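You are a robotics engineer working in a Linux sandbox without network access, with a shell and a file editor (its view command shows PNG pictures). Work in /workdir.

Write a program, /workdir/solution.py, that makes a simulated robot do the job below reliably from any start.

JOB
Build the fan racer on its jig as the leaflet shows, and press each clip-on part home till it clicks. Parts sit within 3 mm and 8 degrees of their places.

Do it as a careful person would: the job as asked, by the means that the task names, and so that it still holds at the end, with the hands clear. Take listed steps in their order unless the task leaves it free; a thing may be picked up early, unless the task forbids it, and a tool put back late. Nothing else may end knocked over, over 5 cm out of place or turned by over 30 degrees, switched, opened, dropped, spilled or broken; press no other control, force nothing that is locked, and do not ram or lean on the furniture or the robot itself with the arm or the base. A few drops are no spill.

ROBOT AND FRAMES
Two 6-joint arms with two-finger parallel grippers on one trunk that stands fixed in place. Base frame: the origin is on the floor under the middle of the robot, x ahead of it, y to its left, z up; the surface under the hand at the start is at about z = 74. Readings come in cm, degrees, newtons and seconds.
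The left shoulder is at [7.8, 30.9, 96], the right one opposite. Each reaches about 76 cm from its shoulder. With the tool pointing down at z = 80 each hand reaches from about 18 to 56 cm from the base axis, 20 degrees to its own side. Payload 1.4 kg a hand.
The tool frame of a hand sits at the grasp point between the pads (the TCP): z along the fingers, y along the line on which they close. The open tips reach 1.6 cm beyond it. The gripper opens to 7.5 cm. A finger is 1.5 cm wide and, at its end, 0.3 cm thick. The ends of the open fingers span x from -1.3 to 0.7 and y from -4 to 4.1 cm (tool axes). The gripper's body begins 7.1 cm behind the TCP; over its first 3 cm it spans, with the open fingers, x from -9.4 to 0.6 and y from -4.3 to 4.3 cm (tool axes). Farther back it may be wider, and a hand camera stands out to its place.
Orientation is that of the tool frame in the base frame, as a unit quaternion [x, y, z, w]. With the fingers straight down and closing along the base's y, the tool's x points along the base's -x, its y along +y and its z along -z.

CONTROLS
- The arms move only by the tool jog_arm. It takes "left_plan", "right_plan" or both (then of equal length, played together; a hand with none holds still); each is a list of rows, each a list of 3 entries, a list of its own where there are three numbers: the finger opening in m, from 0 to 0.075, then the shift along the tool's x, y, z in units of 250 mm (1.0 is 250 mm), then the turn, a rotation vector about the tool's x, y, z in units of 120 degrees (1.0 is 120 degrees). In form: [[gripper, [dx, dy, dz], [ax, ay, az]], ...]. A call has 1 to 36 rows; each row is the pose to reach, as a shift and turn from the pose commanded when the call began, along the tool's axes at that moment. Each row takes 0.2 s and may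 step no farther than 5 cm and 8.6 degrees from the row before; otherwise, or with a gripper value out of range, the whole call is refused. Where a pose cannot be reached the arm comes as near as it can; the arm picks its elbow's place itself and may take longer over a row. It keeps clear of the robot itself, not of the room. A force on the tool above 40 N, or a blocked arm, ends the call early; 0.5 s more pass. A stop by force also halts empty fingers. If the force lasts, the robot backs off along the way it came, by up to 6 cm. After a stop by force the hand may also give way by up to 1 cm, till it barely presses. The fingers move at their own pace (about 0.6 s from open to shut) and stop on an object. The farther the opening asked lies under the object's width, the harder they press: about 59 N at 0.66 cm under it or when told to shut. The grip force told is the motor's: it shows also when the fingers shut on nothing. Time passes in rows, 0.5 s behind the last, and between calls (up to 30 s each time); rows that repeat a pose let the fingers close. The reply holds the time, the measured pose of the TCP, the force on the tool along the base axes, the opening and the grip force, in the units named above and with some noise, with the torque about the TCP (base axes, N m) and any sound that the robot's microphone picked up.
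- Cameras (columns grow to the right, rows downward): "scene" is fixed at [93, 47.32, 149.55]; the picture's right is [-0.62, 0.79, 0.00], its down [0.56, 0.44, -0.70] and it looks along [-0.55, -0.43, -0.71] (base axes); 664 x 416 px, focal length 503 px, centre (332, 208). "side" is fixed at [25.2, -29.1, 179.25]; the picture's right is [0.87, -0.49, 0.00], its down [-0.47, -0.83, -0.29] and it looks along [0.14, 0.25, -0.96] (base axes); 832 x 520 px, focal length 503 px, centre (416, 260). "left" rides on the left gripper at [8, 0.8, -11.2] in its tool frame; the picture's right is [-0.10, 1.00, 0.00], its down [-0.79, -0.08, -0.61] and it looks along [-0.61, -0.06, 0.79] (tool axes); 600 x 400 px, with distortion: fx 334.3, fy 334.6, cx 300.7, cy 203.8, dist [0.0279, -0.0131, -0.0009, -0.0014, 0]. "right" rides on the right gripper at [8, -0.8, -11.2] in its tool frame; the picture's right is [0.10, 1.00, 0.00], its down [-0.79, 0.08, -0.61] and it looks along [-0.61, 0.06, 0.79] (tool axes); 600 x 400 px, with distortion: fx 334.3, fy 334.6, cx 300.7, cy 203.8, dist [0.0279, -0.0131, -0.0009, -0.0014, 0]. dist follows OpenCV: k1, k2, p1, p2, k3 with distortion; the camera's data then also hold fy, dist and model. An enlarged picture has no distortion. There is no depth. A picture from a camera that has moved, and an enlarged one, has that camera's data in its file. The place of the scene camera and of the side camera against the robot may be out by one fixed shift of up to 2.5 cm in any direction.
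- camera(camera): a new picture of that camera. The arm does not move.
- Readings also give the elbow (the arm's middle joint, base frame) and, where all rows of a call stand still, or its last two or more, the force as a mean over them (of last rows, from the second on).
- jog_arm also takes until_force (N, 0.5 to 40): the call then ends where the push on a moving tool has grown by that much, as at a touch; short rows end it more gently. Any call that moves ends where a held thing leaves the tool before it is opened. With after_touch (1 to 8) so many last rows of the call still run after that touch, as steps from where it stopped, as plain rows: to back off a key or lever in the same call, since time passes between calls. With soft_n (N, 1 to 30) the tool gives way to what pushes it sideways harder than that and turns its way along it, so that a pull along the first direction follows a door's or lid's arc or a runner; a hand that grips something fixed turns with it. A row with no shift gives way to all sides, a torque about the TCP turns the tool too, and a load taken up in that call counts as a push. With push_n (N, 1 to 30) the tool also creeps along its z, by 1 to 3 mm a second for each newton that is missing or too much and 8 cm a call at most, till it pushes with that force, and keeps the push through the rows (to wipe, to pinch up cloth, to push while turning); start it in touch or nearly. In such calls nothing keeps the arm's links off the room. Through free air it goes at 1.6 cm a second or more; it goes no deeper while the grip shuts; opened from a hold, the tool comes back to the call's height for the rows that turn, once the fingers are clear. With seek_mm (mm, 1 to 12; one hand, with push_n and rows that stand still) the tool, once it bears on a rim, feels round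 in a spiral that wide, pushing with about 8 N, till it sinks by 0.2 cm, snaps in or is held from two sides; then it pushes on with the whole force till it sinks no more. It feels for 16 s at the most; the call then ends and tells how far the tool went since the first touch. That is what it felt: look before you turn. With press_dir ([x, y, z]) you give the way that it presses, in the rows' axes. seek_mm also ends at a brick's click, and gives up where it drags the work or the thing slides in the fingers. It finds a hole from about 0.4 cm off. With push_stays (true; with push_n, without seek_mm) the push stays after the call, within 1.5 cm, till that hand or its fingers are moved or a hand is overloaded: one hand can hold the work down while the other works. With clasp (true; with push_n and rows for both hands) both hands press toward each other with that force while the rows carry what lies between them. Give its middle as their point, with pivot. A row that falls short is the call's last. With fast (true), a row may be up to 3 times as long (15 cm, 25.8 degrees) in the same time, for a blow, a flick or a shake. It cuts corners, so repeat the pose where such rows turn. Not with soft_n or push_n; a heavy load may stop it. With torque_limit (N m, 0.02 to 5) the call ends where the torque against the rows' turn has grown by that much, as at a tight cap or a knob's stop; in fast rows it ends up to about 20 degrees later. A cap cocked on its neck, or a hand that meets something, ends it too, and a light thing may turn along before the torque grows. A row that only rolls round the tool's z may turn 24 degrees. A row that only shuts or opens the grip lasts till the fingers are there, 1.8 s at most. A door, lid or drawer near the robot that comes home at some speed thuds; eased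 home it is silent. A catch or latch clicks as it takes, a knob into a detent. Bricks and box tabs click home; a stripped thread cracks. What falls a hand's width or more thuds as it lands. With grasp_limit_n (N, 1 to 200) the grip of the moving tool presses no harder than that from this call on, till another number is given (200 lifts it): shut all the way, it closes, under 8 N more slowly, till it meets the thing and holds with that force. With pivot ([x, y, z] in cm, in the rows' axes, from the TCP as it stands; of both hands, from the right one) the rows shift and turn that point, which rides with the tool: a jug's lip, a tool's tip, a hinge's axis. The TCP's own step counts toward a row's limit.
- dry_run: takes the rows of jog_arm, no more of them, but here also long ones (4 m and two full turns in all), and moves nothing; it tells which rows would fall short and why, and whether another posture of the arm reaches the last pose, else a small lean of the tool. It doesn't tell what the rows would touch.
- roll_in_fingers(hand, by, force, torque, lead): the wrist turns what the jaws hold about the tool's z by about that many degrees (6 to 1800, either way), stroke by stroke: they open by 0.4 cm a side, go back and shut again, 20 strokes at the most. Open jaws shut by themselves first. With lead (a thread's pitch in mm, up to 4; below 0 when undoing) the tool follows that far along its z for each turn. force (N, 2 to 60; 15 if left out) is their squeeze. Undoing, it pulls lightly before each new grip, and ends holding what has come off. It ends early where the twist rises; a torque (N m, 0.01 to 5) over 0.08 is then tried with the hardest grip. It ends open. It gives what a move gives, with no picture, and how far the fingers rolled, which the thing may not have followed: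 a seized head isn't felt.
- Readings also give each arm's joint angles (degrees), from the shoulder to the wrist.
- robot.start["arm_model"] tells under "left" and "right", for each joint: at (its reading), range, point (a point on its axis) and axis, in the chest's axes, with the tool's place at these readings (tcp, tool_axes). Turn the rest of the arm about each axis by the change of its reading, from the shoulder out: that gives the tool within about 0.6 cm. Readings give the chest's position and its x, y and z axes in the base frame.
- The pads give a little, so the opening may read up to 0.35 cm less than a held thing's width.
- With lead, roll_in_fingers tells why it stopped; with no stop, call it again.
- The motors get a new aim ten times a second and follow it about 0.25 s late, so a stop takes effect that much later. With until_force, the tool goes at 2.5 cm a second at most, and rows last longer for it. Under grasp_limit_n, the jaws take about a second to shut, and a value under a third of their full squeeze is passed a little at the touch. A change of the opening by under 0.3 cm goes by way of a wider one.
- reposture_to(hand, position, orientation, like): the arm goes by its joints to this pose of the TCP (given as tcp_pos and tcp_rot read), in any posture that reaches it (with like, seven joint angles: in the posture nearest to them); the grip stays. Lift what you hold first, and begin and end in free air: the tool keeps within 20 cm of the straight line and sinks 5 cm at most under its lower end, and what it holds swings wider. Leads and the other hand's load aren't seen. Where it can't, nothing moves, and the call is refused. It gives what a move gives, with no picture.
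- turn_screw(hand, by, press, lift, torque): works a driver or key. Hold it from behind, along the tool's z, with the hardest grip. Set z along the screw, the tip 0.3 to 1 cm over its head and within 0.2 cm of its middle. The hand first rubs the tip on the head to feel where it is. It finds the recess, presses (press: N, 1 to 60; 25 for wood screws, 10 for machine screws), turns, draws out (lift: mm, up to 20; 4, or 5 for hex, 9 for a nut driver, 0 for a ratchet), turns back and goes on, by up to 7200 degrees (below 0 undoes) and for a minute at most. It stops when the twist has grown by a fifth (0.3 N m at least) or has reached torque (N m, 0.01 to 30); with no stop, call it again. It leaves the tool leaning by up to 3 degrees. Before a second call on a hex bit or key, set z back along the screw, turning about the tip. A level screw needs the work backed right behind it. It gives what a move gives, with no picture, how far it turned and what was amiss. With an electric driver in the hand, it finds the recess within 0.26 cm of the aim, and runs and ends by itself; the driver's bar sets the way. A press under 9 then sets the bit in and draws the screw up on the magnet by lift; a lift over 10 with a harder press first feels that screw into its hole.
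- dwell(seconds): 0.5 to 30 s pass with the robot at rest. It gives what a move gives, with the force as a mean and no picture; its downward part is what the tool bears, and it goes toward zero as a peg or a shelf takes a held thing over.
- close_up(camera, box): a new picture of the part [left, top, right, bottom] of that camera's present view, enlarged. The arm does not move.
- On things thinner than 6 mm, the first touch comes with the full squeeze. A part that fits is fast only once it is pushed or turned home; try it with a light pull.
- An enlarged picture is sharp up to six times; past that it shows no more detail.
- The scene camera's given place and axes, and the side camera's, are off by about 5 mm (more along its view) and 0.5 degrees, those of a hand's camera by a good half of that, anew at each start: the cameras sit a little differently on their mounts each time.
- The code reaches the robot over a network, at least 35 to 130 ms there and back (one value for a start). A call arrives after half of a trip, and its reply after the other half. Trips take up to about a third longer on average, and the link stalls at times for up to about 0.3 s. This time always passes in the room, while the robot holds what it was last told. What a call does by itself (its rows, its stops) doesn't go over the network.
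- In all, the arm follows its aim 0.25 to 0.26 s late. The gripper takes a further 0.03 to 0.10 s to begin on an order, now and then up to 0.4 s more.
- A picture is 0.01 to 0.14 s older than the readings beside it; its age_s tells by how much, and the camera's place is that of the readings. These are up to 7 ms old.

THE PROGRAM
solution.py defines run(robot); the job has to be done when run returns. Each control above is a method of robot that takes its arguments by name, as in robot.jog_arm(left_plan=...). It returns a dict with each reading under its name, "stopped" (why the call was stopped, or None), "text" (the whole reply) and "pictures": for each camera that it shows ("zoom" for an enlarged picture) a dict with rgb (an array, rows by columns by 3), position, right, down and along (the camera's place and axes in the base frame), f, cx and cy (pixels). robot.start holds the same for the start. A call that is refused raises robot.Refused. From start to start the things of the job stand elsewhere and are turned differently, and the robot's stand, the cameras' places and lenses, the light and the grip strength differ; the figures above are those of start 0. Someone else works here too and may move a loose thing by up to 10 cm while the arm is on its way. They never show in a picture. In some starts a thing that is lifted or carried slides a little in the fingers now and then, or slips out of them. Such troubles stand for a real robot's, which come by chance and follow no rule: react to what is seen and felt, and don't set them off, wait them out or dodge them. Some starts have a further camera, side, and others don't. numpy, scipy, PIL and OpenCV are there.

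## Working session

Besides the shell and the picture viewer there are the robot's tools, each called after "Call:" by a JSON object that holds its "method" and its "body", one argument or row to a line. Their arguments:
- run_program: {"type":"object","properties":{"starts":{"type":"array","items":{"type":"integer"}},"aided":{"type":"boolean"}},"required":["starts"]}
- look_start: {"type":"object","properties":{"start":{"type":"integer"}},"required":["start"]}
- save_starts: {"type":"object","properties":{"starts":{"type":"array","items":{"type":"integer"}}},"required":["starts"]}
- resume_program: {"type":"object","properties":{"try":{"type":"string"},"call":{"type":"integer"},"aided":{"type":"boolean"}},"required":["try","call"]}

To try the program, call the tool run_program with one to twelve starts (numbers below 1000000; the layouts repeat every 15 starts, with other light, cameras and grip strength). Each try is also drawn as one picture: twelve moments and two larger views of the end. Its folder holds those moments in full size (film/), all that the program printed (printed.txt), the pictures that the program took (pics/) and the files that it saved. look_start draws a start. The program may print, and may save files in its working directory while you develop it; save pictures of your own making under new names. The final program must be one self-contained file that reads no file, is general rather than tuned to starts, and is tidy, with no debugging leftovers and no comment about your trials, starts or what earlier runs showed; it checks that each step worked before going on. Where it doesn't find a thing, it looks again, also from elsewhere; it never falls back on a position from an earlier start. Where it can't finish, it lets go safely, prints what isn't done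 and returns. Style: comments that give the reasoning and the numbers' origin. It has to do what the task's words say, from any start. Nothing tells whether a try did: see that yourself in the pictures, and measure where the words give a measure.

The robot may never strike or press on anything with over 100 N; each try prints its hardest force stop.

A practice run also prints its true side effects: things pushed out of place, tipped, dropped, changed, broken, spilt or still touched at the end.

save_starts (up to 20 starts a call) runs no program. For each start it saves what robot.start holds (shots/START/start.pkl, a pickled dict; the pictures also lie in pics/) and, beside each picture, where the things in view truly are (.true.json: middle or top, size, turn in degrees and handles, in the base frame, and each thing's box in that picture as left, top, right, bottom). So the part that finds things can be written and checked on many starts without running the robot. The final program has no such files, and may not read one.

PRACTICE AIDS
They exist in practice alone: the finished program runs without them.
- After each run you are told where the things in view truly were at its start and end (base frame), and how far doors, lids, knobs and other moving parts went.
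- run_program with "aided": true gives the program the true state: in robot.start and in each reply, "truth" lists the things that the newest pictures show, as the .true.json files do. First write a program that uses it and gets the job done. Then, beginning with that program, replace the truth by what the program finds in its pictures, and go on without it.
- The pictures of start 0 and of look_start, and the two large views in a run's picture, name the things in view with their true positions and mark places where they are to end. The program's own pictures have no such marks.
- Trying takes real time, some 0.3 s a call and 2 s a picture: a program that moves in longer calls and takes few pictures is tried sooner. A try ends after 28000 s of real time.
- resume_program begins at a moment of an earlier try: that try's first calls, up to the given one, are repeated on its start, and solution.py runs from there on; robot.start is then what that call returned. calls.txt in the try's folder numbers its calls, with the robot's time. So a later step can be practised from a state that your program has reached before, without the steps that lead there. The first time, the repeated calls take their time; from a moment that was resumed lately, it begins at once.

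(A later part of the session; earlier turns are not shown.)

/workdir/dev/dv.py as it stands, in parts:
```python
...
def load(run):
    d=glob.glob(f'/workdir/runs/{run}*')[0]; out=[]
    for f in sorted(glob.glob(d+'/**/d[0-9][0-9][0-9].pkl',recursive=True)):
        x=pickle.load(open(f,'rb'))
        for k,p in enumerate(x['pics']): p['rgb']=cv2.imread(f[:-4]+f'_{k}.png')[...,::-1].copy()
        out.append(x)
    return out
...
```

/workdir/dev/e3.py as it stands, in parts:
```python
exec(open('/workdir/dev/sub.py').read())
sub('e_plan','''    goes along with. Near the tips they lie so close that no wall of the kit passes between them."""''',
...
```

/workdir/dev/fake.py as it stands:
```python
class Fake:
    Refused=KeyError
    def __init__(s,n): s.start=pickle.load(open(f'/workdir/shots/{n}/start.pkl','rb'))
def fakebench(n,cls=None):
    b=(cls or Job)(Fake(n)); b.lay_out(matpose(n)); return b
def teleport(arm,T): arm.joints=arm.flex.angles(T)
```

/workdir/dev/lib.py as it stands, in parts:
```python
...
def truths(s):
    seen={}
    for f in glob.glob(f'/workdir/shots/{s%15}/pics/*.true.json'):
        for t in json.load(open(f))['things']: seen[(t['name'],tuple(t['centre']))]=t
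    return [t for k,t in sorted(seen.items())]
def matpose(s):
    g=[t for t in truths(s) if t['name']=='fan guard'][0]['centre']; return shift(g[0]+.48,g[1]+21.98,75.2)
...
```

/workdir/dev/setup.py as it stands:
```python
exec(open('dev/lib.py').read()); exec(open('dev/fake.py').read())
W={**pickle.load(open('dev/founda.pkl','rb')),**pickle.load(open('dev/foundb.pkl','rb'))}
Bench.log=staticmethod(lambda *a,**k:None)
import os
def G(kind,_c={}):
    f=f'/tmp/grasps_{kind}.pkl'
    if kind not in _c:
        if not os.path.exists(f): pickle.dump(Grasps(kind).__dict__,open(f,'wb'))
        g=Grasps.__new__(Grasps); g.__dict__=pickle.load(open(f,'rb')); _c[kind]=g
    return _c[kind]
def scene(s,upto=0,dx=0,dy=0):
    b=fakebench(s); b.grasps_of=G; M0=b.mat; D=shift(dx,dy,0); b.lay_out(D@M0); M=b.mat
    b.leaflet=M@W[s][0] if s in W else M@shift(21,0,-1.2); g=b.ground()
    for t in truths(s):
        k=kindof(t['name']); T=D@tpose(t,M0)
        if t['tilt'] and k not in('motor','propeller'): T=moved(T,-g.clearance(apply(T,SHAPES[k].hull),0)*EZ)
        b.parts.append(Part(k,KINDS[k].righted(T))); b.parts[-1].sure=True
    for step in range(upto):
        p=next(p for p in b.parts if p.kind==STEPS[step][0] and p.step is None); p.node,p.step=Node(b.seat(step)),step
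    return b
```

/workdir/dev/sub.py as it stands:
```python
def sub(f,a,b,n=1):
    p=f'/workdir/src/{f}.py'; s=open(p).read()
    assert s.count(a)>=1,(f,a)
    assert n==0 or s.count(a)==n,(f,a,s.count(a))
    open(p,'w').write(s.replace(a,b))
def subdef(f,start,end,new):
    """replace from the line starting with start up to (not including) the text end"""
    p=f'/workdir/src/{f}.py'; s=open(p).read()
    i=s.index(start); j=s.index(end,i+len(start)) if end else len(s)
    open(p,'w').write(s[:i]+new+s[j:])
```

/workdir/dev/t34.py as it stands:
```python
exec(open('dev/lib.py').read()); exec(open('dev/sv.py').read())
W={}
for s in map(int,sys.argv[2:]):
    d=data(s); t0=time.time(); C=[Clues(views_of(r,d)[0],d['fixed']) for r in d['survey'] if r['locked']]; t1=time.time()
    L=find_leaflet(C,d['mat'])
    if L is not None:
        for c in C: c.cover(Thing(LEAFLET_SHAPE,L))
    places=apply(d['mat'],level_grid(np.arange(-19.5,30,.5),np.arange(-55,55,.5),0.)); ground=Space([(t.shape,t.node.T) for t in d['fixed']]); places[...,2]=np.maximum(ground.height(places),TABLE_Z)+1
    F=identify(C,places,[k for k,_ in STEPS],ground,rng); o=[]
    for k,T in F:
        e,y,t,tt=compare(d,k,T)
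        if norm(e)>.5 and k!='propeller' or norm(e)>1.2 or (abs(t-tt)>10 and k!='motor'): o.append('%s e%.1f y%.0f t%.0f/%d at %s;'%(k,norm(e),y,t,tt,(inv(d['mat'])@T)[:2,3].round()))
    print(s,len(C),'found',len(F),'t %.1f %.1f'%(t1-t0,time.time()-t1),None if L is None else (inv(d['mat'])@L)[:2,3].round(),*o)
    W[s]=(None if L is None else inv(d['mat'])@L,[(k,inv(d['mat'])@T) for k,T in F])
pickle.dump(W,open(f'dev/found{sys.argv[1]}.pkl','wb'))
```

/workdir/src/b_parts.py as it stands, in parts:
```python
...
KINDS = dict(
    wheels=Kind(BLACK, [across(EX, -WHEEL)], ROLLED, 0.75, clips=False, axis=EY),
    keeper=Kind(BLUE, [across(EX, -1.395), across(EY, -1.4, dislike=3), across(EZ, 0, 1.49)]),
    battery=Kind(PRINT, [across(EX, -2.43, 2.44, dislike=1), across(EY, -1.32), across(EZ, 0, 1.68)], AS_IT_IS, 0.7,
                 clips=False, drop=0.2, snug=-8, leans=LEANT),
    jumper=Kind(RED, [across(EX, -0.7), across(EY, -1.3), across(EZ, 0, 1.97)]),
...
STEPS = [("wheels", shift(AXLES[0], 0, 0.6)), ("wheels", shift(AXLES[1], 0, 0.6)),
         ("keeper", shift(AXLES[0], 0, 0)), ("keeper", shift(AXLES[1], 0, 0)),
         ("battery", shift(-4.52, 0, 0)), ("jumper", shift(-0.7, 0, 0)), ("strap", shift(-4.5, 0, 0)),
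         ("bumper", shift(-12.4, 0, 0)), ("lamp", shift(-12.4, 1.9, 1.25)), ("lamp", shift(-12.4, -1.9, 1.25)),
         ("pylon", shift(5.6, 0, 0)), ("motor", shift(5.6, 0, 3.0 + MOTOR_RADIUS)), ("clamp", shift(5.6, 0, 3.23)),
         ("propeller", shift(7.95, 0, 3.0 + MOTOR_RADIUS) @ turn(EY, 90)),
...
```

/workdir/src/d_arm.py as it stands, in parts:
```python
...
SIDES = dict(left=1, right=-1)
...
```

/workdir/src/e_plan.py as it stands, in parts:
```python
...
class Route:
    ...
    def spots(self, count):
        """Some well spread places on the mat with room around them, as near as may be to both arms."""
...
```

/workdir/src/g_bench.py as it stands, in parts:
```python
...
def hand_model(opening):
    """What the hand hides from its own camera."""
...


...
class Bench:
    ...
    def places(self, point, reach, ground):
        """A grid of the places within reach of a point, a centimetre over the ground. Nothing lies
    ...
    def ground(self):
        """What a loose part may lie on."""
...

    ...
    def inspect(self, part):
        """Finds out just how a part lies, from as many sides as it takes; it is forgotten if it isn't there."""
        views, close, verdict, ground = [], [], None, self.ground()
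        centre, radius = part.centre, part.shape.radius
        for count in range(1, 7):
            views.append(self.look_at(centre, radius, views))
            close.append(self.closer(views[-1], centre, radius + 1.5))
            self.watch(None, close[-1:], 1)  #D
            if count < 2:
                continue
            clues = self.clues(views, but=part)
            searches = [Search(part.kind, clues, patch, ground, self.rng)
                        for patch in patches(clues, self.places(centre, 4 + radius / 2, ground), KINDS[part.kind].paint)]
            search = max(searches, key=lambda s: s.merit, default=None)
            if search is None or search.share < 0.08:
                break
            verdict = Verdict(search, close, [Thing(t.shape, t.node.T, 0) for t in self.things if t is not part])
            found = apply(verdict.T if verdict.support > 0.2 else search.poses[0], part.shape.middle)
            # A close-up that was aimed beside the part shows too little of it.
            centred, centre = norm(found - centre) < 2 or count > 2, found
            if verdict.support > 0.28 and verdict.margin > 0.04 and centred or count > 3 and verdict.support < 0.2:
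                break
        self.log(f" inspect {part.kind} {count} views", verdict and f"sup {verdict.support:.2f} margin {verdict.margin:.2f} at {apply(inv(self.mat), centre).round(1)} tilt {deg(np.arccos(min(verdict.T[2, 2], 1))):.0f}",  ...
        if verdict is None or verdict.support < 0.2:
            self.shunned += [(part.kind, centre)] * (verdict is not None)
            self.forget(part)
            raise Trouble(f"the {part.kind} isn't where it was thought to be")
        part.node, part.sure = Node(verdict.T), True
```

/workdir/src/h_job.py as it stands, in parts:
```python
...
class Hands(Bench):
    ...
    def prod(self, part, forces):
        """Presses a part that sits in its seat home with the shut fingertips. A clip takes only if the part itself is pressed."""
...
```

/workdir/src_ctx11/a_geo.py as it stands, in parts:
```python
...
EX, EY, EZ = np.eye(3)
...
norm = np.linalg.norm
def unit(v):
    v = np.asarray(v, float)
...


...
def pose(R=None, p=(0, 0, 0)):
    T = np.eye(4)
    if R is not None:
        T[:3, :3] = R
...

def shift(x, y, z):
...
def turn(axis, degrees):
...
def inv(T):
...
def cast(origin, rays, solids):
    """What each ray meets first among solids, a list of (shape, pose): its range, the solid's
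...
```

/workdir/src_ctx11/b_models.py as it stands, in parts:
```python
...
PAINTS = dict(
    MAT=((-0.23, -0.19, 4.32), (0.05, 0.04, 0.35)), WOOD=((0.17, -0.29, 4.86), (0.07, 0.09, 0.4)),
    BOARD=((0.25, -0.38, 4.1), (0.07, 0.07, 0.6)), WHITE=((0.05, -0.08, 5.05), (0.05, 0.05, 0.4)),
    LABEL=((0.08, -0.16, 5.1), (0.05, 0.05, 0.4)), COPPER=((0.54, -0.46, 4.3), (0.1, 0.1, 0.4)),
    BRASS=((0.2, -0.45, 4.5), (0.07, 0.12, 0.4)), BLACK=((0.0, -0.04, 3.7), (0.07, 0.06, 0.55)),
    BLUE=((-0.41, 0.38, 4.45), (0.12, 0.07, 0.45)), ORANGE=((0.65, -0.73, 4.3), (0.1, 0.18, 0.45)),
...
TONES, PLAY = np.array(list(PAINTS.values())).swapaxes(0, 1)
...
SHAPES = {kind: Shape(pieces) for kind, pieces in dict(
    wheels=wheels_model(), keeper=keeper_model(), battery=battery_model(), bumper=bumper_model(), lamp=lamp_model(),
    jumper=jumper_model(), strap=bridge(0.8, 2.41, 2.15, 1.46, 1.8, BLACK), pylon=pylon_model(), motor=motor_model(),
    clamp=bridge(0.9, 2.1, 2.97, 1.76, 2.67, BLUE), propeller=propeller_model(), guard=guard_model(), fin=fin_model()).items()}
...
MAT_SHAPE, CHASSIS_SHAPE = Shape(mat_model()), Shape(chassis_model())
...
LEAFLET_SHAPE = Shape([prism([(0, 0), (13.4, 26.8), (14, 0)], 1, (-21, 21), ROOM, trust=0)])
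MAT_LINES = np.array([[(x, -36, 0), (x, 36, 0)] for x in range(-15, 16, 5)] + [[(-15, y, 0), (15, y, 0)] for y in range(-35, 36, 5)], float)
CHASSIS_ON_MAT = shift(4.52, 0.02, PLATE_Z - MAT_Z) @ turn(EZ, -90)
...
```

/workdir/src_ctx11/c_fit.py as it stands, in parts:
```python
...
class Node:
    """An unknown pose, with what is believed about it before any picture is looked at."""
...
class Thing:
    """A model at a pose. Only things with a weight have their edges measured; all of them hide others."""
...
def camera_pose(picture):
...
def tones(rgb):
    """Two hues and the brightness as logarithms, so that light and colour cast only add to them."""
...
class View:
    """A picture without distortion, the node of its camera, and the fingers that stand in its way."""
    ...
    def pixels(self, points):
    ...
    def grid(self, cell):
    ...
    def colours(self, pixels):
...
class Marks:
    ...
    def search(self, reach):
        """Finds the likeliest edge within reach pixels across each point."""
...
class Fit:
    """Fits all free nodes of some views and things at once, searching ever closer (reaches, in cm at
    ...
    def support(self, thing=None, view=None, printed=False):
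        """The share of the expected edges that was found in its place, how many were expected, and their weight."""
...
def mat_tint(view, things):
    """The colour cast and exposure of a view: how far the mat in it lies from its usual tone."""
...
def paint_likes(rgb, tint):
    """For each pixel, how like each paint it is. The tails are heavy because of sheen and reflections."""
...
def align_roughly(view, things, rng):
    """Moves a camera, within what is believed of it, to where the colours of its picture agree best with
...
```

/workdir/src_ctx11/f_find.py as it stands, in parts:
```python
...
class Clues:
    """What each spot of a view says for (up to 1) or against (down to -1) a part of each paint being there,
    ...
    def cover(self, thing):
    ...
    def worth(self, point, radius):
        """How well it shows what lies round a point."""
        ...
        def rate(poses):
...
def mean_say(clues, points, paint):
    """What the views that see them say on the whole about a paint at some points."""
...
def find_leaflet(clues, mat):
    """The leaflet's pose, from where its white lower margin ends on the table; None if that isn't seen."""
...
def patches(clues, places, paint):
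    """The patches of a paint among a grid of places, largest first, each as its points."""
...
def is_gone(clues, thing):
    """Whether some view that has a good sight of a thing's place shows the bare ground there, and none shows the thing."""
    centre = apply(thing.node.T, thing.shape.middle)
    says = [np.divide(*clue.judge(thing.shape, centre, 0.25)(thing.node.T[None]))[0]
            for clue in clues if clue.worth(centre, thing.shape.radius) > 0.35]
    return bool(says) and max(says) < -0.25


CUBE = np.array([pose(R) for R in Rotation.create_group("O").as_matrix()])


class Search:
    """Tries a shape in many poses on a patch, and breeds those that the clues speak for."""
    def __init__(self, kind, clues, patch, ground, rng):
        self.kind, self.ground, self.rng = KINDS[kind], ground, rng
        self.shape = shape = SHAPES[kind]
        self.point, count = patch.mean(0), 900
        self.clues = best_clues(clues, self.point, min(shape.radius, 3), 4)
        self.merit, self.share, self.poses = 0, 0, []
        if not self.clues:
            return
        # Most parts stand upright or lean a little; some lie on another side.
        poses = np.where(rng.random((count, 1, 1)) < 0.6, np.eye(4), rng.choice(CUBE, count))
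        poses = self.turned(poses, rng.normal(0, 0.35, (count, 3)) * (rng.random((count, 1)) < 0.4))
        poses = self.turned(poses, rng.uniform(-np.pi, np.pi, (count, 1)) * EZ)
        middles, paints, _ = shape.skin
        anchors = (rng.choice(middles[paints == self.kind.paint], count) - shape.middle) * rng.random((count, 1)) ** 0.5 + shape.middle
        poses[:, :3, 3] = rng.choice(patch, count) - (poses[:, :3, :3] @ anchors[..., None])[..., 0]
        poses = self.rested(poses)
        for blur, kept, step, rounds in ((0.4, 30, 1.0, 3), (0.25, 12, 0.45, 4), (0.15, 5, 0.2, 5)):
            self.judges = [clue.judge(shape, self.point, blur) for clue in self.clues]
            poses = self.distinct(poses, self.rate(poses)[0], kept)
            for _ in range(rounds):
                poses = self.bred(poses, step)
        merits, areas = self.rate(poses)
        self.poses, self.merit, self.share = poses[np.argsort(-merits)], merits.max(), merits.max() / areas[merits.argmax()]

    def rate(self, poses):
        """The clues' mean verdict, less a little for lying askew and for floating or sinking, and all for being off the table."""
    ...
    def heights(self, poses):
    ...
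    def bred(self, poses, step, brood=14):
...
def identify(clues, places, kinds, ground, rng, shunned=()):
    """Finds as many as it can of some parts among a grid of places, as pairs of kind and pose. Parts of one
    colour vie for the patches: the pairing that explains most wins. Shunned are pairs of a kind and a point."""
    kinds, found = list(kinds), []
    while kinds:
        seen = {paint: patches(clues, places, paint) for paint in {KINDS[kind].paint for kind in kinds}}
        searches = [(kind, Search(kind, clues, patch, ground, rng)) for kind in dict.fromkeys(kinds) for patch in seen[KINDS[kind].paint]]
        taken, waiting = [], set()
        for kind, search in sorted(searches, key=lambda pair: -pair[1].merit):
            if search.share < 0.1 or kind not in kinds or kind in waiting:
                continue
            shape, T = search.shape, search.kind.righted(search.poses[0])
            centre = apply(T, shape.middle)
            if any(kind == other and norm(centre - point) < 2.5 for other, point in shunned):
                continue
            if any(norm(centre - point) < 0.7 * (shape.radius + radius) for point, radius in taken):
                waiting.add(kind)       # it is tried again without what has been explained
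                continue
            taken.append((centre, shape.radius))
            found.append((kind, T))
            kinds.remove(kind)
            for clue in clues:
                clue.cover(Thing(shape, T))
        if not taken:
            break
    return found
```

View /workdir/dev/v.png

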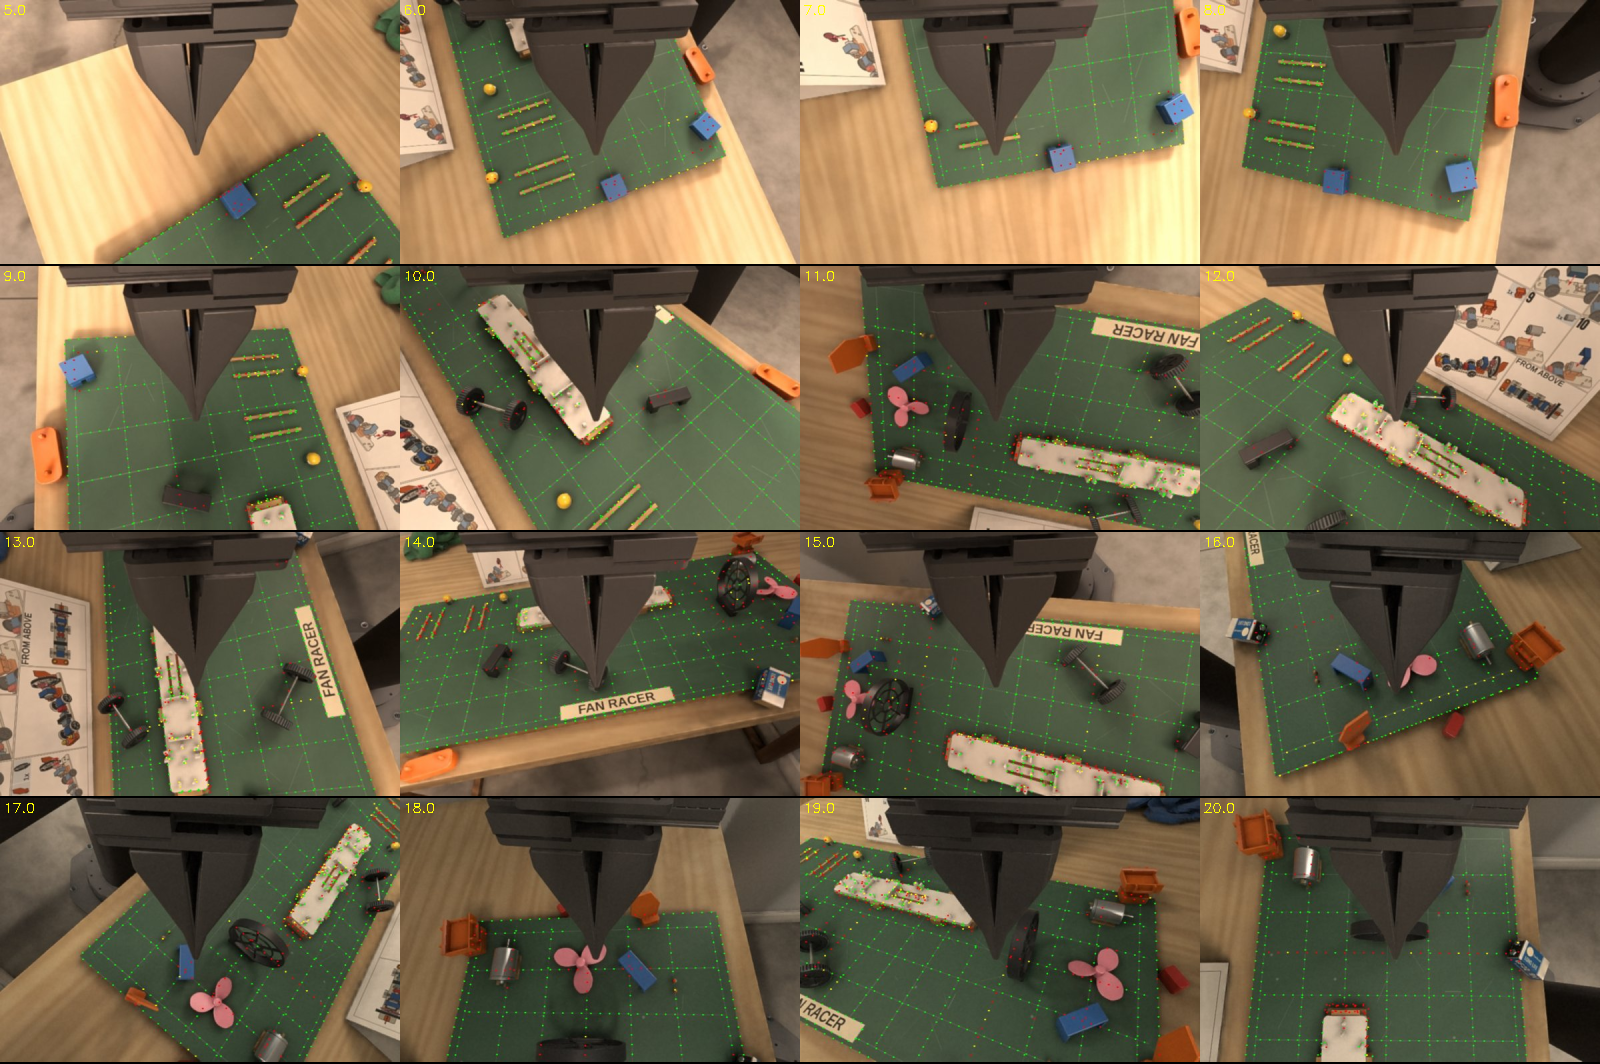

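```bash
cd /workdir && sed -n '1,130p' src/c_fit.py
```

```text
# ---------------------------------------------------------------------------------------------
# Measuring: the edges of the models are fitted to the edges in the pictures.
# ---------------------------------------------------------------------------------------------
class Node:
    """An unknown pose, with what is believed about it before any picture is looked at."""

    def __init__(self, T, cm=None, degrees=None, spread=None):
        self.T, self.prior = T.copy(), T.copy()
        self.free = cm is not None or spread is not None
        if cm is not None:
            spread = np.diag(np.r_[rad(np.ones(3) * degrees), np.ones(3) * cm] ** 2)
        self.spread = spread if self.free else np.zeros((6, 6))
        self.firmness = np.linalg.inv(spread) if self.free else None


class Thing:
    """A model at a pose. Only things with a weight have their edges measured; all of them hide others."""

    def __init__(self, shape, node, weight=1.0, lines=None):
        self.shape, self.weight, self.lines = shape, weight, lines
        self.node = node if isinstance(node, Node) else Node(node)


def camera_pose(picture):
    u, _, v = np.linalg.svd(np.array([picture["right"], picture["down"], picture["along"]], float).T)
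    return pose(u @ v, picture["position"])


def tones(rgb):
    """Two hues and the brightness as logarithms, so that light and colour cast only add to them."""
    r, g, b = np.moveaxis(np.log(np.asarray(rgb, np.float32) + 8), -1, 0)
    return np.stack([r - g, b - g, (r + g + b) / 3], -1)


class View:
    """A picture without distortion, the node of its camera, and the fingers that stand in its way."""

    def __init__(self, picture, eye, tint=(0, 0, 0), hand=None):
        rgb = np.ascontiguousarray(picture["rgb"][..., :3])
        self.f, self.centre = float(picture["f"]), np.array([picture["cx"], picture["cy"]], float)
        if picture.get("dist") is not None:
            K = np.array([[self.f, 0, self.centre[0] - 0.5], [0, self.f, self.centre[1] - 0.5], [0, 0, 1]])
            raw = K.copy()
            raw[1, 1] = picture.get("fy", self.f)
            rgb = cv2.undistort(rgb, raw, np.array(picture["dist"], float), None, K)
        self.rgb = cv2.GaussianBlur(rgb.astype(np.float32), (0, 0), 0.7)
        self.size = np.array(rgb.shape[1::-1])
        self.eye, self.tint, self.hand = eye, np.array(tint, float), hand

    def pixels(self, points):
        inside = apply(inv(self.eye.T), points)
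        return inside[..., :2] / np.maximum(inside[..., 2:], 1e-3) * self.f + self.centre

    def rays(self, pixels):
        flat = (np.asarray(pixels, float) - self.centre) / self.f
        return unit(np.concatenate([flat, np.ones(flat.shape[:-1] + (1,))], -1)) @ self.eye.T[:3, :3].T

    def grid(self, cell):
        return np.stack(np.meshgrid(*((np.arange(n // cell) + 0.5) * cell for n in self.size)), -1)

    def holds(self, pixels, margin=0):
        return ((pixels > margin) & (pixels < self.size - margin)).all(-1)

    def colours(self, pixels):
        where = np.asarray(pixels - 0.5, np.float32).reshape(len(pixels), -1, 2)
        found = cv2.remap(self.rgb, where, None, cv2.INTER_LINEAR, borderMode=cv2.BORDER_REPLICATE)
        return found.reshape(pixels.shape[:-1] + (3,))

    def solids(self, things):
        found = [(t.shape, t.node.T) for t in things]
        return found + [(self.hand[0], self.eye.T @ self.hand[1])] if self.hand else found


def model_edges(thing, origin):
    """The outlines and creases of a thing as seen from origin: their ends, the way out of the
    solid, whether each is an outline, whether it is smooth, its rounding and how far it is trusted."""
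    T, found = thing.node.T, []
    o = (origin - T[:3, 3]) @ T[:3, :3]
    for piece in thing.shape:
        if not piece.trust:
            continue
        a, b = piece.normals[piece.sides[:, 0]], piece.normals[piece.sides[:, 1]]
        to = o - piece.ends[:, 0]
        front_a, front_b = (a * to).sum(1) > 0, (b * to).sum(1) > 0
        outline = front_a != front_b
        crease = front_a & front_b & ((a * b).sum(1) < 0.8) & (not piece.smooth)     # it bends by over 37 degrees
        keep = outline | crease
        ends, outline, mean = piece.ends[keep], outline[keep], unit(a + b)[keep]
        across = unit(np.cross(ends[:, 1] - ends[:, 0], to[keep]))
        across *= np.where((across * mean).sum(1) < 0, -1, 1)[:, None]
        ends = ends + piece.rounding * np.where(outline[:, None], across, mean)[:, None]
        found.append(np.c_[ends.reshape(-1, 6), across, outline,
                           np.full((len(ends), 3), (piece.smooth, piece.rounding, piece.trust))])
    found = np.vstack(found) if found else np.zeros((0, 13))
    ends, out = apply(T, found[:, :6].reshape(-1, 2, 3)), found[:, 6:9] @ T[:3, :3].T
    return ends, out, *(found[:, 9:11].T > 0), *found[:, 11:].T


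def spaced(view, ends, spacing):
    """Points about spacing pixels apart on those parts of some segments that lie in the view, and
    the segment of each."""
    inside = apply(inv(view.eye.T), ends)
    low, high = np.zeros(len(ends)), np.ones(len(ends))
    (left, top), (right, bottom) = (4 - view.centre) / view.f, (view.size - 4 - view.centre) / view.f
    for wall in ((1, 0, -left), (-1, 0, right), (0, 1, -top), (0, -1, bottom)):
        a, b = (inside @ wall).T
        cut = a / np.where(np.abs(a - b) < 1e-9, 1e-9, a - b)
        low, high = np.where(a < 0, np.maximum(low, cut), low), np.where(b < 0, np.minimum(high, cut), high)
        high[(a < 0) & (b < 0)] = -1
    cuts = np.c_[low, np.maximum(low, high)]
    tips = inside[:, :1] + cuts[..., None] * (inside[:, 1:] - inside[:, :1])
    depth = np.maximum(tips[..., 2], 1e-3)
    length = norm(np.diff(tips[..., :2] / depth[..., None], axis=1)[:, 0], axis=1) * view.f
    golden = np.arange(len(ends)) * 0.618 % 1      # short segments take turns at getting a point
    counts = np.where(high > low, np.minimum(length / spacing + golden, 40), 0).astype(int)
    which = np.repeat(np.arange(len(ends)), counts)
    s = (np.arange(len(which)) - np.repeat(np.cumsum(counts) - counts, counts) + 0.5) / counts[which]
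    s = s * depth[which, 0] / (s * depth[which, 0] + (1 - s) * depth[which, 1])     # evenly in the picture
    s = cuts[which, 0] + s * (cuts[which, 1] - cuts[which, 0])
    return ends[which, 0] + s[:, None] * (ends[which, 1] - ends[which, 0]), which


class Marks:
    """Points on the visible edges (or printed lines) of one thing in one view, and where they are found."""

    def __init__(self, view, things, thing, spacing, printed=False):
        self.view, self.thing, self.printed = view, thing, printed
        origin, T = view.eye.T[:3, 3], thing.node.T
        if printed:
```

```bash
cd /workdir && cat > dev/replay.py <<'E'
exec(open('dev/setup.py').read())
def run_views(run,first,last,s):
    """locked whole views number first..last (in order of taking)"""
    f=f'/tmp/rv_{run}_{first}_{last}.pkl'; M=matpose(s); fixed=[Thing(MAT_SHAPE,M,lines=MAT_LINES),Thing(CHASSIS_SHAPE,M@CHASSIS_ON_MAT)]
    files=[x for x in sorted(glob.glob(f'runs/{run}/pics/*_zoom.json'),key=lambda x:int(x.split('/')[-1].split('_')[0]))]
    out=[]; poses=pickle.load(open(f,'rb')) if os.path.exists(f) else {}
    for x in files[first-1:last]:
        d=json.load(open(x)); d['rgb']=cv2.imread(x[:-4]+'png')[...,::-1].copy(); T=camera_pose(d); side='left' if T[1,3]>0 else 'right'; sg=SIDES[side]
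        e=camera_pose(dict(position=(8,.8*sg,-11.2),right=unit((-.1*sg,1,0)),down=unit((-.79,-.08*sg,-.61)),along=unit((-.61,-.06*sg,.79))))
        v=View(d,Node(poses.get(x,T),1.2,4),np.zeros(3),(hand_model(.6),inv(e))); v.tint=mat_tint(v,fixed)
        if x not in poses:
            align_roughly(v,fixed,rng); v.tint=mat_tint(v,fixed); fit=Fit([v],fixed,(1.2,.7,.4,.2,.12)); poses[x]=v.eye.T
            if fit.support(printed=True)[0]<.25: poses[x]=None
        if poses[x] is None: continue
        v.eye=Node(poses[x]); v.tint=mat_tint(v,fixed); out.append(v)
    pickle.dump({k:p for k,p in poses.items()},open(f,'wb'))
    return out,fixed,M
E
sed -i 's/Node(poses.get(x,T),1.2,4)/Node(T if poses.get(x) is None else poses[x],1.2,4)/' dev/replay.py
cat > dev/t53.py <<'E'
exec(open('dev/replay.py').read())
for run,s,k,n in(('027_start42',12,'bumper',20),('027_start40',10,'strap',22),('026_start40',10,'strap',21)):
    V,fixed,M=run_views(run,5,n,s); c=np.array([t for t in truths(s) if k in t['name']][0]['centre']); print(run,len(V))
    for v in V:
        cl=Clues(v,fixed); sp=cl.spots(c[None])
        if cl.open[sp][0]: print(v.colours(v.pixels(c[None])[None])[0,0].round(),'tint',v.tint.round(2),'say %.2f'%cl.says[KINDS[k].paint][sp][0],'best',list(PAINTS)[cl.says[:,sp[0][0],sp[1][0]].argmax()],'d %.0f'%norm(v.eye.T[:3,3]-c))
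E
python3 dev/t53.py
```

```text
027_start42 15
[255. 160.  93.] tint [ 0.11 -0.09  0.21] say -0.68 best BOARD d 38
[255. 170.  90.] tint [ 0.12 -0.09  0.38] say -0.55 best BRASS d 38
[255. 147.  79.] tint [ 0.1  -0.1   0.15] say -0.09 best COPPER d 27
[254. 149.  77.] tint [ 0.11 -0.09  0.15] say -0.07 best COPPER d 29
[254. 163.  84.] tint [ 0.13 -0.08  0.29] say -0.50 best BRASS d 37
027_start40 18
[59. 46. 33.] tint [ 0.08 -0.01  0.11] say -0.85 best CHROME d 39
[81. 65. 45.] tint [ 0.05 -0.03 -0.1 ] say -0.90 best CHROME d 30
[62. 49. 35.] tint [ 0.05 -0.03 -0.11] say -0.88 best CHROME d 33
[93. 74. 54.] tint [ 0.06 -0.03 -0.05] say -0.89 best CHROME d 27
[87. 69. 50.] tint [ 0.08 -0.02  0.15] say -0.88 best CHROME d 39
[77. 61. 45.] tint [ 0.05 -0.03 -0.09] say -0.89 best CHROME d 41
[53. 50. 46.] tint [ 0.02 -0.03  0.1 ] say 0.76 best BLACK d 75
026_start40 16
[53. 41. 30.] tint [ 0.07 -0.02  0.04] say -0.77 best CHROME d 38
[75. 59. 44.] tint [ 0.06 -0.03 -0.11] say -0.89 best CHROME d 37
[86. 68. 49.] tint [ 0.03 -0.04 -0.03] say -0.90 best CHROME d 32
[78. 62. 44.] tint [ 0.05 -0.02 -0.11] say -0.89 best CHROME d 30
```

```bash
cd /workdir && grep -n -A16 "^def paint_likes\|^def paint_odds\|^def mat_tint" src/c_fit.py | cut -c1-200 | head -70; cat > dev/t54.py <<'E'
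exec(open('dev/replay.py').read())
run,s,k,n='027_start40',10,'strap',22
V,fixed,M=run_views(run,5,n,s); c=np.array([t for t in truths(s) if k in t['name']][0]['centre']); ims=[]
for v in V:
    cl=Clues(v,fixed); sp=cl.spots(c[None])
    if cl.open[sp][0]:
        p=v.pixels(c).astype(int); im=np.pad(v.rgb[...,::-1].astype(np.uint8),((40,40),(40,40),(0,0)))[p[1]:p[1]+80,p[0]:p[0]+80]
        sy=np.pad(cv2.resize(((cl.says[BLACK].astype(np.float32)+1)*127).astype(np.uint8),None,fx=2,fy=2),40)[p[1]:p[1]+80,p[0]:p[0]+80]
        ims.append(np.vstack([im,np.dstack([sy]*3)]))
cv2.imwrite('dev/v.png',cv2.resize(np.hstack(ims),None,fx=2.7,fy=2.7))
E
python3 dev/t54.py
```

```text
297:def mat_tint(view, things):
298-    """The colour cast and exposure of a view: how far the mat in it lies from its usual tone."""
299-    grid = view.grid(20).reshape(-1, 2)
300-    on_mat = cast(view.eye.T[:3, 3], view.rays(grid), view.solids(things))[2] == MAT
301-    found = tones(view.colours(grid[on_mat])) - TONES[MAT] if on_mat.sum() > 25 else view.tint[None]
302-    green = found[:, 0] < np.percentile(found[:, 0], 15) + 0.12     # whatever else may be there is redder
303-    return np.median(found[green], 0)
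304-
305-
306:def paint_likes(rgb, tint):
307-    """For each pixel, how like each paint it is. The tails are heavy because of sheen and reflections."""
308-    tone, weights = (tones(rgb) - tint).astype(np.float32), PLAY ** -2
309-    terms = np.concatenate([tone ** 2, tone, np.ones_like(tone[..., :1])], -1)
310-    miss = terms @ np.c_[weights, -2 * weights * TONES, (weights * TONES ** 2).sum(1)].T.astype(np.float32)
311-    return (1 + miss / 8) ** -5.5 / PLAY.prod(1).astype(np.float32)
312-
313-
314:def paint_odds(rgb, tint):
315-    """For each pixel, how likely each of the plain paints is."""
316-    like = paint_likes(rgb, tint)
317-    like[..., [HIDDEN, CHROME, PRINT, HOLE]] = 0
318-    return like / like.sum(-1, keepdims=True)
319-
320-
321-def align_roughly(view, things, rng):
322-    """Moves a camera, within what is believed of it, to where the colours of its picture agree best with
323-    the things. The edge fit takes over from there."""
324-    eye, cell = view.eye, view.size[0] / 100
325-    columns, rows = np.meshgrid(*(np.arange(cell / 2, n, cell) for n in view.size))
326-    rays = view.rays(np.c_[columns.ravel(), rows.ravel()])
327-    reach, who, paint, _ = cast(eye.T[:3, 3], rays, view.solids(things))
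328-    painted = paint.reshape(rows.shape).astype(np.float32)
329-    hidden = cv2.dilate((painted == HIDDEN).astype(np.uint8), np.ones((3, 3))) > 0
330-    kernel = np.ones((9, 9))
```

View /workdir/dev/v.png

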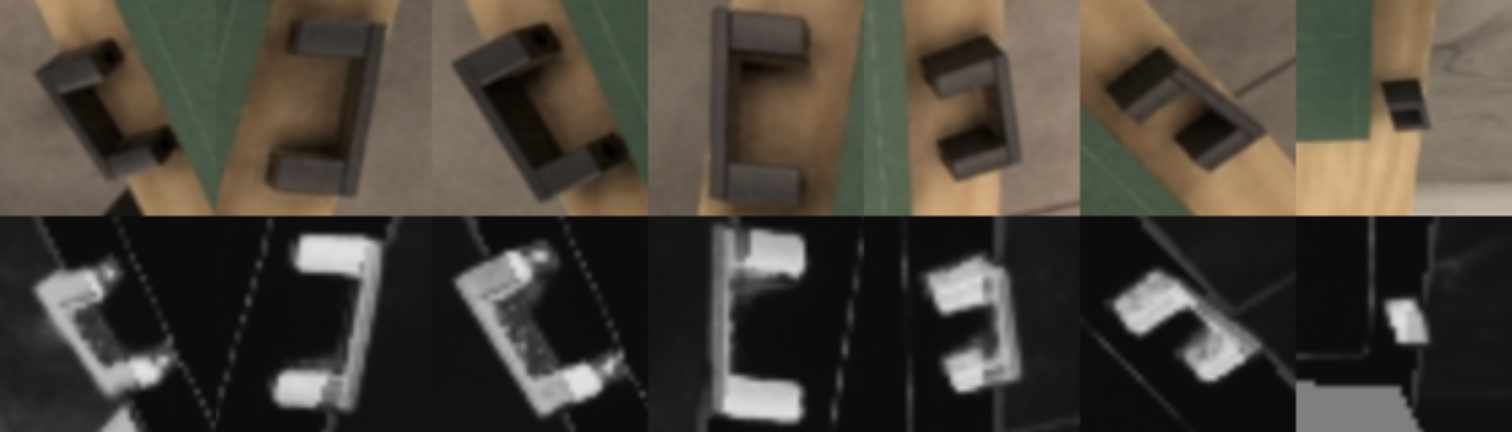

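```bash
cd /workdir && cat > dev/t55.py <<'E'
exec(open('dev/replay.py').read())
for run,s,k,n in(('027_start40',10,'strap',22),('026_start40',10,'strap',21),('027_start42',12,'bumper',20)):
    V,fixed,M=run_views(run,5,n,s); c=np.array([t for t in truths(s) if k in t['name']][0]['centre'])
    b=fakebench(s); ground=b.ground(); places=b.places(M[:3,3],100,ground); C=[Clues(v,fixed) for v in V]
    L=find_leaflet(C,M)
    for cl in C: cl.cover(Thing(LEAFLET_SHAPE,L))
    F=identify(C,places,[k for k,_ in STEPS],ground,rng); print(run,len(F),[(kk,T[:3,3].round(1)) for kk,T in F if kk==k])
    P=patches(C,places,KINDS[k].paint); print([(len(p),p.mean(0).round().tolist()) for p in P])
    near=norm(places[...,:2]-c[:2],axis=-1)<3.2; print('heat',np.sort(mean_say(C,places,KINDS[k].paint)[near])[::-1][:16].round(2))
    S=Search(k,C,places[near],ground,rng); print('search',S.share,S.merit)
E
python3 dev/t55.py
```

```text
027_start40 15 []
[(6, [33.0, 35.0, 75.0]), (5, [32.0, 39.0, 75.0]), (4, [35.0, -9.0, 76.0]), (2, [53.0, -27.0, 76.0])]
heat [0.64 0.62 0.56 0.55 0.46 0.43 0.4  0.37 0.31 0.26 0.25 0.24 0.21 0.21 0.2  0.07]
search 0.00971759817251766 0.08387878550757305
026_start40 16 [('strap', array([ 44.9, -49.1,  76.6]))]
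[(5, [33.0, 35.0, 75.0]), (5, [46.0, -46.0, 75.0]), (3, [32.0, 39.0, 75.0]), (2, [49.0, -16.0, 76.0]), (2, [52.0, -27.0, 76.0]), (2, [52.0, -23.0, 76.0])]
heat [0.62 0.62 0.56 0.5  0.44 0.41 0.29 0.26 0.25 0.23 0.22 0.16 0.15 0.08 0.06 0.06]
search -0.05329839491753252 -0.42261054158210754
027_start42 15 []
[(20, [28.0, 29.0, 75.0])]
heat [0.72 0.72 0.72 0.61 0.6  0.57 0.53 0.49 0.46 0.43 0.43 0.42 0.4  0.36 0.35 0.34]
search 0.027778434276926767 0.33822284113597556
```

```bash
cd /workdir && cat > dev/t56.py <<'E'
exec(open('dev/replay.py').read())
for run,s,k,n in(('027_start40',10,'strap',22),('026_start40',10,'strap',21)):
    V,fixed,M=run_views(run,5,n,s); c=np.array([t for t in truths(s) if k in t['name']][0]['centre'])
    b=fakebench(s); ground=b.ground(); places=b.places(M[:3,3],100,ground); C=[Clues(v,fixed) for v in V]
    near=norm(places[...,:2]-c[:2],axis=-1)<3.2; S=Search(k,C,places[near],ground,rng)
    print('found',S.share,S.poses[0][:3].round(1).tolist())
    for yaw in (3,183):
        T=shift(*c)@turn(EZ,yaw)@turn(EY,90)@shift(0,0,-1.07); P=T[None]
        for _ in range(8): P=S.bred(P,.2)
        print(yaw,np.divide(*S.rate(T[None])),np.divide(*S.rate(P)),(P[0]-T)[:3,3].round(2),S.heights(P),[np.divide(*j(P)).round(2) for j in S.judges],[round(norm(cl.view.eye.T[:3,3]-c)) for cl in S.clues])
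E
python3 dev/t56.py
```

```text
found 0.010703310895007555 [[-0.0, 0.1, -1.0, 33.4], [-0.0, -1.0, -0.1, 37.0], [-1.0, 0.0, 0.0, 74.8]]
3 [-0.175] [-0.154] [-0.02 -0.14  0.17] [0.] [array([-0.1], dtype=float32), array([-0.22], dtype=float32), array([-0.], dtype=float32), array([-0.19], dtype=float32)] [27, 33, 41, 39]
183 [-0.02] [0.01] [0.07 0.02 0.04] [0.042] [array([0.09], dtype=float32), array([-0.03], dtype=float32), array([0.1], dtype=float32), array([-0.04], dtype=float32)] [27, 33, 41, 39]
found -0.059854910241517525 [[-0.5, -0.5, -0.8, 32.4], [-0.1, -0.8, 0.5, 32.8], [-0.9, 0.3, 0.4, 75.4]]
3 [-0.279] [-0.239] [ 0.03 -0.16  0.29] [0.] [array([-0.18], dtype=float32), array([-0.3], dtype=float32), array([-0.13], dtype=float32), array([-0.22], dtype=float32)] [30, 37, 32, 38]
183 [-0.125] [-0.081] [-0.   -0.09 -0.01] [0.] [array([-0.09], dtype=float32), array([-0.12], dtype=float32), array([-0.01], dtype=float32), array([0.01], dtype=float32)] [30, 37, 32, 38]
```

```bash
cd /workdir && cat > dev/t57.py <<'E'
exec(open('dev/replay.py').read())
for run,s,k,n in(('027_start40',10,'strap',22),('026_start40',10,'strap',21)):
    V,fixed,M=run_views(run,5,n,s); c=np.array([t for t in truths(s) if k in t['name']][0]['centre'])
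    T=shift(*c)@turn(EZ,183)@turn(EY,90)@shift(0,0,-1.07)
    for v in V:
        cl=Clues(v,fixed)
        if cl.worth(c,2.5)<.3: continue
        reach,who,_,nrm=cast(v.eye.T[:3,3],cl.rays,[(SHAPES[k],T)]); on=cv2.erode((who==0).reshape(cl.open.shape).astype(np.uint8),np.ones((2,2)))>0
        t=tones(v.colours(v.grid(2)))-v.tint; sy=cl.says[BLACK].astype(float); nrm=nrm.reshape(*on.shape,3).round()
        print(run,'d%.0f'%norm(v.eye.T[:3,3]-c),*[f"{n.astype(int).tolist()} {m.sum()} {np.median(t[m],0).round(2)} {sy[m].mean():.2f} |" for n in np.unique(nrm[on],axis=0) for m in [on&(nrm==n).all(-1)] if m.sum()>8])
E
python3 dev/t57.py
```

```text
027_start40 d39 [0, 0, 1] 100 [ 0.01 -0.04  4.  ] 0.40 | [0, 1, 0] 32 [ 0.11 -0.2   3.48] -0.13 | [1, 0, 0] 118 [ 0.13 -0.25  3.11] -0.16 |
027_start40 d30 [0, 0, 1] 236 [ 0.05 -0.04  4.33] 0.15 | [1, 0, 0] 46 [ 0.07 -0.08  4.1 ] 0.13 |
027_start40 d33 [0, -1, 0] 9 [ 0.06 -0.06  4.16] -0.10 | [0, 0, 1] 149 [ 0.03 -0.02  4.16] 0.31 | [1, 0, 0] 178 [ 0.14 -0.22  3.29] -0.15 |
027_start40 d27 [0, -1, 0] 31 [ 0.09 -0.1   4.  ] 0.26 | [0, 0, 1] 229 [ 0.04 -0.04  4.38] 0.24 | [1, 0, 0] 71 [ 0.08 -0.09  4.07] -0.03 |
027_start40 d39 [0, -1, 0] 91 [ 0.09 -0.14  3.47] 0.29 | [0, 0, 1] 130 [ 0.02 -0.06  4.29] 0.11 | [1, 0, 0] 35 [ 0.05 -0.12  3.75] 0.07 |
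027_start40 d41 [0, -1, 0] 107 [ 0.12 -0.16  3.58] 0.25 | [0, 0, 1] 107 [ 0.06 -0.05  4.37] 0.11 |
027_start40 d75 [0, -1, 0] 31 [ 0.07 -0.08  3.7 ] 0.49 | [0, 0, 1] 16 [ 0.06 -0.08  4.25] -0.11 |
026_start40 d38 [0, 0, 1] 111 [ 0.01 -0.03  4.03] 0.35 | [0, 1, 0] 35 [ 0.12 -0.19  3.5 ] -0.05 | [1, 0, 0] 138 [ 0.14 -0.24  3.12] -0.15 |
026_start40 d37 [0, 0, 1] 102 [ 0.03 -0.02  4.43] -0.02 | [0, 1, 0] 46 [ 0.11 -0.2   3.71] -0.17 | [1, 0, 0] 90 [ 0.13 -0.23  3.52] -0.22 |
026_start40 d32 [0, -1, 0] 9 [ 0.07 -0.05  4.31] 0.22 | [0, 0, 1] 119 [ 0.06 -0.02  4.34] 0.22 | [1, 0, 0] 61 [ 0.13 -0.11  3.96] -0.10 |
026_start40 d30 [0, -1, 0] 117 [ 0.13 -0.18  3.72] 0.01 | [0, 0, 1] 280 [ 0.04 -0.05  4.41] -0.03 | [1, 0, 0] 126 [ 0.14 -0.21  3.64] -0.23 |
```

```bash
cd /workdir && grep -H "inspect strap" runs/*_start{10,25,40}/log.txt 2>/dev/null | cut -c1-150; cat dev/sv.py | cut -c1-220; ls dev/t3[0-9].py; head -c 1500 dev/t35.py; head -c 1500 dev/t36.py
```

```text
def data(s):
    d=pickle.load(open(glob.glob(f'/workdir/runs/019_start{s}/**/data.pkl',recursive=True)[0],'rb')); d['s']=s
    d['fixed']=[Thing(MAT_SHAPE,d['mat'],lines=MAT_LINES),Thing(CHASSIS_SHAPE,d['mat']@CHASSIS_ON_MAT)]; d['D']=d['mat']@inv(d['true']); return d
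def views_of(r,d,free=False):
    eye=Node(r['eye'],spread=r['spread']) if free else Node(r['eye'])
    V=[View(p,eye,hand=(hand_model(r['width']),inv(r['mount']))) for p in r['pics']]
    t=mat_tint(V[0],d['fixed'])
    for v in V: v.tint=t
    return V
STARTS=(0,1,3,4,5,6,7,8,10,11,13,14)
def compare(d,kind,T):
    c=apply(inv(d['D'])@T,SHAPES[kind].middle); t=min([t for t in truths(d['s']) if kindof(t['name'])==kind],key=lambda t:norm(np.array(t['centre'])-c))
    yaw=deg(np.arctan2(T[1,0],T[0,0])); n=len(KINDS[kind].alike); per=360/n
    return c-t['centre'],(yaw-t['yaw']+per/2)%per-per/2,deg(np.arccos(np.clip(T[2,2],-1,1))),t['tilt']
dev/t30.py
dev/t31.py
dev/t32.py
dev/t33.py
dev/t34.py
dev/t35.py
dev/t36.py
dev/t37.py
dev/t38.py
exec(open('dev/lib.py').read()); exec(open('dev/sv.py').read())
W={**pickle.load(open('dev/founda.pkl','rb')),**pickle.load(open('dev/foundb.pkl','rb'))}
print([(k,T[:3,3].round().tolist()) for k,T in W[10][1]])
d=data(10); print([ (t['name'],t['centre']) for t in d['truth'] if 'wheel' in t['name'] or 'strap' in t['name']]); print(open('runs/019_start10/printed.txt').read())
V=[views_of(r,d)[0] for r in d['survey'] if r['side']=='left']
mont([draw(v,None) for v in V],4,450,300)
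exec(open('dev/lib.py').read()); exec(open('dev/sv.py').read())
d=data(10); C=[Clues(views_of(r,d)[0],d['fixed']) for r in d['survey'] if r['locked']]
places=apply(d['mat'],level_grid(np.arange(-22,30,.5),np.arange(-55,55,.5),0.)); ground=Space([(t.shape,t.node.T) for t in d['fixed']]); places[...,2]=ground.top.ravel()[ground.cells(places)]+1
for p in patches(C,places,BLACK):
    S=Search('strap',C,p,ground,rng); print(len(p),apply(inv(d['mat']),p.mean(0)),S.merit,S.share)
print(mean_say(C,places,BLACK)[2:16,166:182].round(1))
```

```bash
cd /workdir && cat > dev/e4.py <<'E'
exec(open('/workdir/dev/sub.py').read())
sub('c_fit','''def paint_likes(rgb, tint):
    """For each pixel, how like each paint it is. The tails are heavy because of sheen and reflections."""
    tone, weights = (tones(rgb) - tint).astype(np.float32), PLAY ** -2
    terms = np.concatenate([tone ** 2, tone, np.ones_like(tone[..., :1])], -1)
    miss = terms @ np.c_[weights, -2 * weights * TONES, (weights * TONES ** 2).sum(1)].T.astype(np.float32)
    return (1 + miss / 8) ** -5.5 / PLAY.prod(1).astype(np.float32)
''','''def paint_likes(rgb, tint):
    """For each pixel, how like each paint it is. The tails are heavy because of sheen and reflections.
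    Where only the red is overexposed, it may truly be up to a half stronger."""
    def likes(colours):
        tone, weights = (tones(colours) - tint).astype(np.float32), PLAY ** -2
        terms = np.concatenate([tone ** 2, tone, np.ones_like(tone[..., :1])], -1)
        miss = terms @ np.c_[weights, -2 * weights * TONES, (weights * TONES ** 2).sum(1)].T.astype(np.float32)
        return (1 + miss / 8) ** -5.5 / PLAY.prod(1).astype(np.float32)

    like, clipped = likes(rgb), (rgb[..., 0] > 245) & (rgb[..., 1] < 205)
    like[clipped] = np.max([likes(rgb[clipped] * (more, 1, 1)) for more in (1, 1.15, 1.3, 1.5)], 0)
    return like
''')
sub('f_find','''    """Whether some view that has a good sight of a thing's place shows the bare ground there, and none shows the thing."""''',
'''    """Whether two views that have a good sight of a thing's place show the bare ground there, and none shows the thing."""''')
sub('f_find','''    return bool(says) and max(says) < -0.25''','''    return len(says) > 1 and max(says) < -0.3''')
sub('f_find','''    kinds, found = list(kinds), []
    while kinds:
''','''    kinds, found, least = list(kinds), [], 0.1
    while kinds:
''')
sub('f_find','''            if search.share < 0.1 or kind''','''            if search.share < least or kind''')
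sub('f_find','''        if not taken:
            break
    return found''','''        if not taken and least == FAINT:
            break
        least = least if taken else FAINT
    return found''')
sub('f_find','''CUBE = np.array([pose(R) for R in Rotation.create_group("O").as_matrix()])
''','''CUBE = np.array([pose(R) for R in Rotation.create_group("O").as_matrix()])
FAINT = -0.12       # the least share that is worth a closer look: the ground blurs into a thin part
''')
sub('f_find','''self.merit, self.share, self.poses = 0, 0, []''','''self.merit, self.share, self.poses = -np.inf, -1, []''')
sub('g_bench','''search.share < 0.08:''','''search.share < FAINT:''')
E
python3 dev/e4.py && python3 dev/t55.py && cp dev/founda.pkl dev/foundb.pkl /tmp/ && (python3 dev/t34.py x 0 1 3 4 5 6 > /tmp/a.txt & python3 dev/t34.py y 7 8 10 11 13 14 > /tmp/b.txt; wait; cat /tmp/a.txt /tmp/b.txt)
```

```text
027_start40 16 [('strap', array([33.5, 37.1, 74.8]))]
[(4, [35.0, -9.0, 76.0]), (2, [53.0, -27.0, 76.0])]
heat [0. 0. 0. 0. 0. 0. 0. 0. 0. 0. 0. 0. 0. 0. 0. 0.]
search -0.03636304846360717 -0.2987167267237051
026_start40 16 [('strap', array([ 46.3, -48.8,  75.6]))]
[(5, [33.0, 35.0, 75.0]), (5, [46.0, -46.0, 75.0]), (3, [32.0, 39.0, 75.0]), (2, [49.0, -16.0, 76.0]), (2, [52.0, -27.0, 76.0])]
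heat [0.62 0.62 0.56 0.5  0.44 0.41 0.29 0.26 0.25 0.23 0.22 0.16 0.15 0.08 0.06 0.06]
search -0.0316044266832864 -0.24223168368390025
027_start42 16 [('bumper', array([28. , 28.3, 74.5]))]
[]
heat [0. 0. 0. 0. 0. 0. 0. 0. 0. 0. 0. 0. 0. 0. 0. 0.]
search -0.0101666307042209 -0.14530278338087407
0 18 found 16 t 1.1 5.1 [20.  8.]
1 17 found 16 t 1.0 4.2 [21.  1.] wheels e0.2 y1 t3/55 at [-8. 41.];
3 18 found 16 t 1.0 3.8 [20. -6.] bumper e0.6 y-1 t0/32 at [ 1. 38.];
4 18 found 16 t 0.9 3.5 [21. -2.]
5 18 found 16 t 0.9 3.5 [23.  2.] fin e0.5 y-180 t26/0 at [ 18. -26.];
6 18 found 16 t 0.9 4.4 [23. -0.]
7 18 found 16 t 1.2 4.6 [19.  3.]
8 17 found 16 t 1.0 3.9 [22.  5.]
10 17 found 16 t 0.9 3.9 [22. -1.] bumper e0.3 y2 t20/0 at [ 2. 36.]; fin e0.3 y176 t25/0 at [ -3. -39.]; strap e3.8 y-9 t37/90 at [-19.  28.];
11 18 found 16 t 0.9 3.9 [23.  3.]
13 18 found 16 t 0.8 3.6 [20. -0.] pylon e0.4 y-0 t91/74 at [ 18. -24.]; wheels e0.1 y2 t0/28 at [ 4. 33.];
14 18 found 16 t 0.9 4.1 [19.  8.]
```

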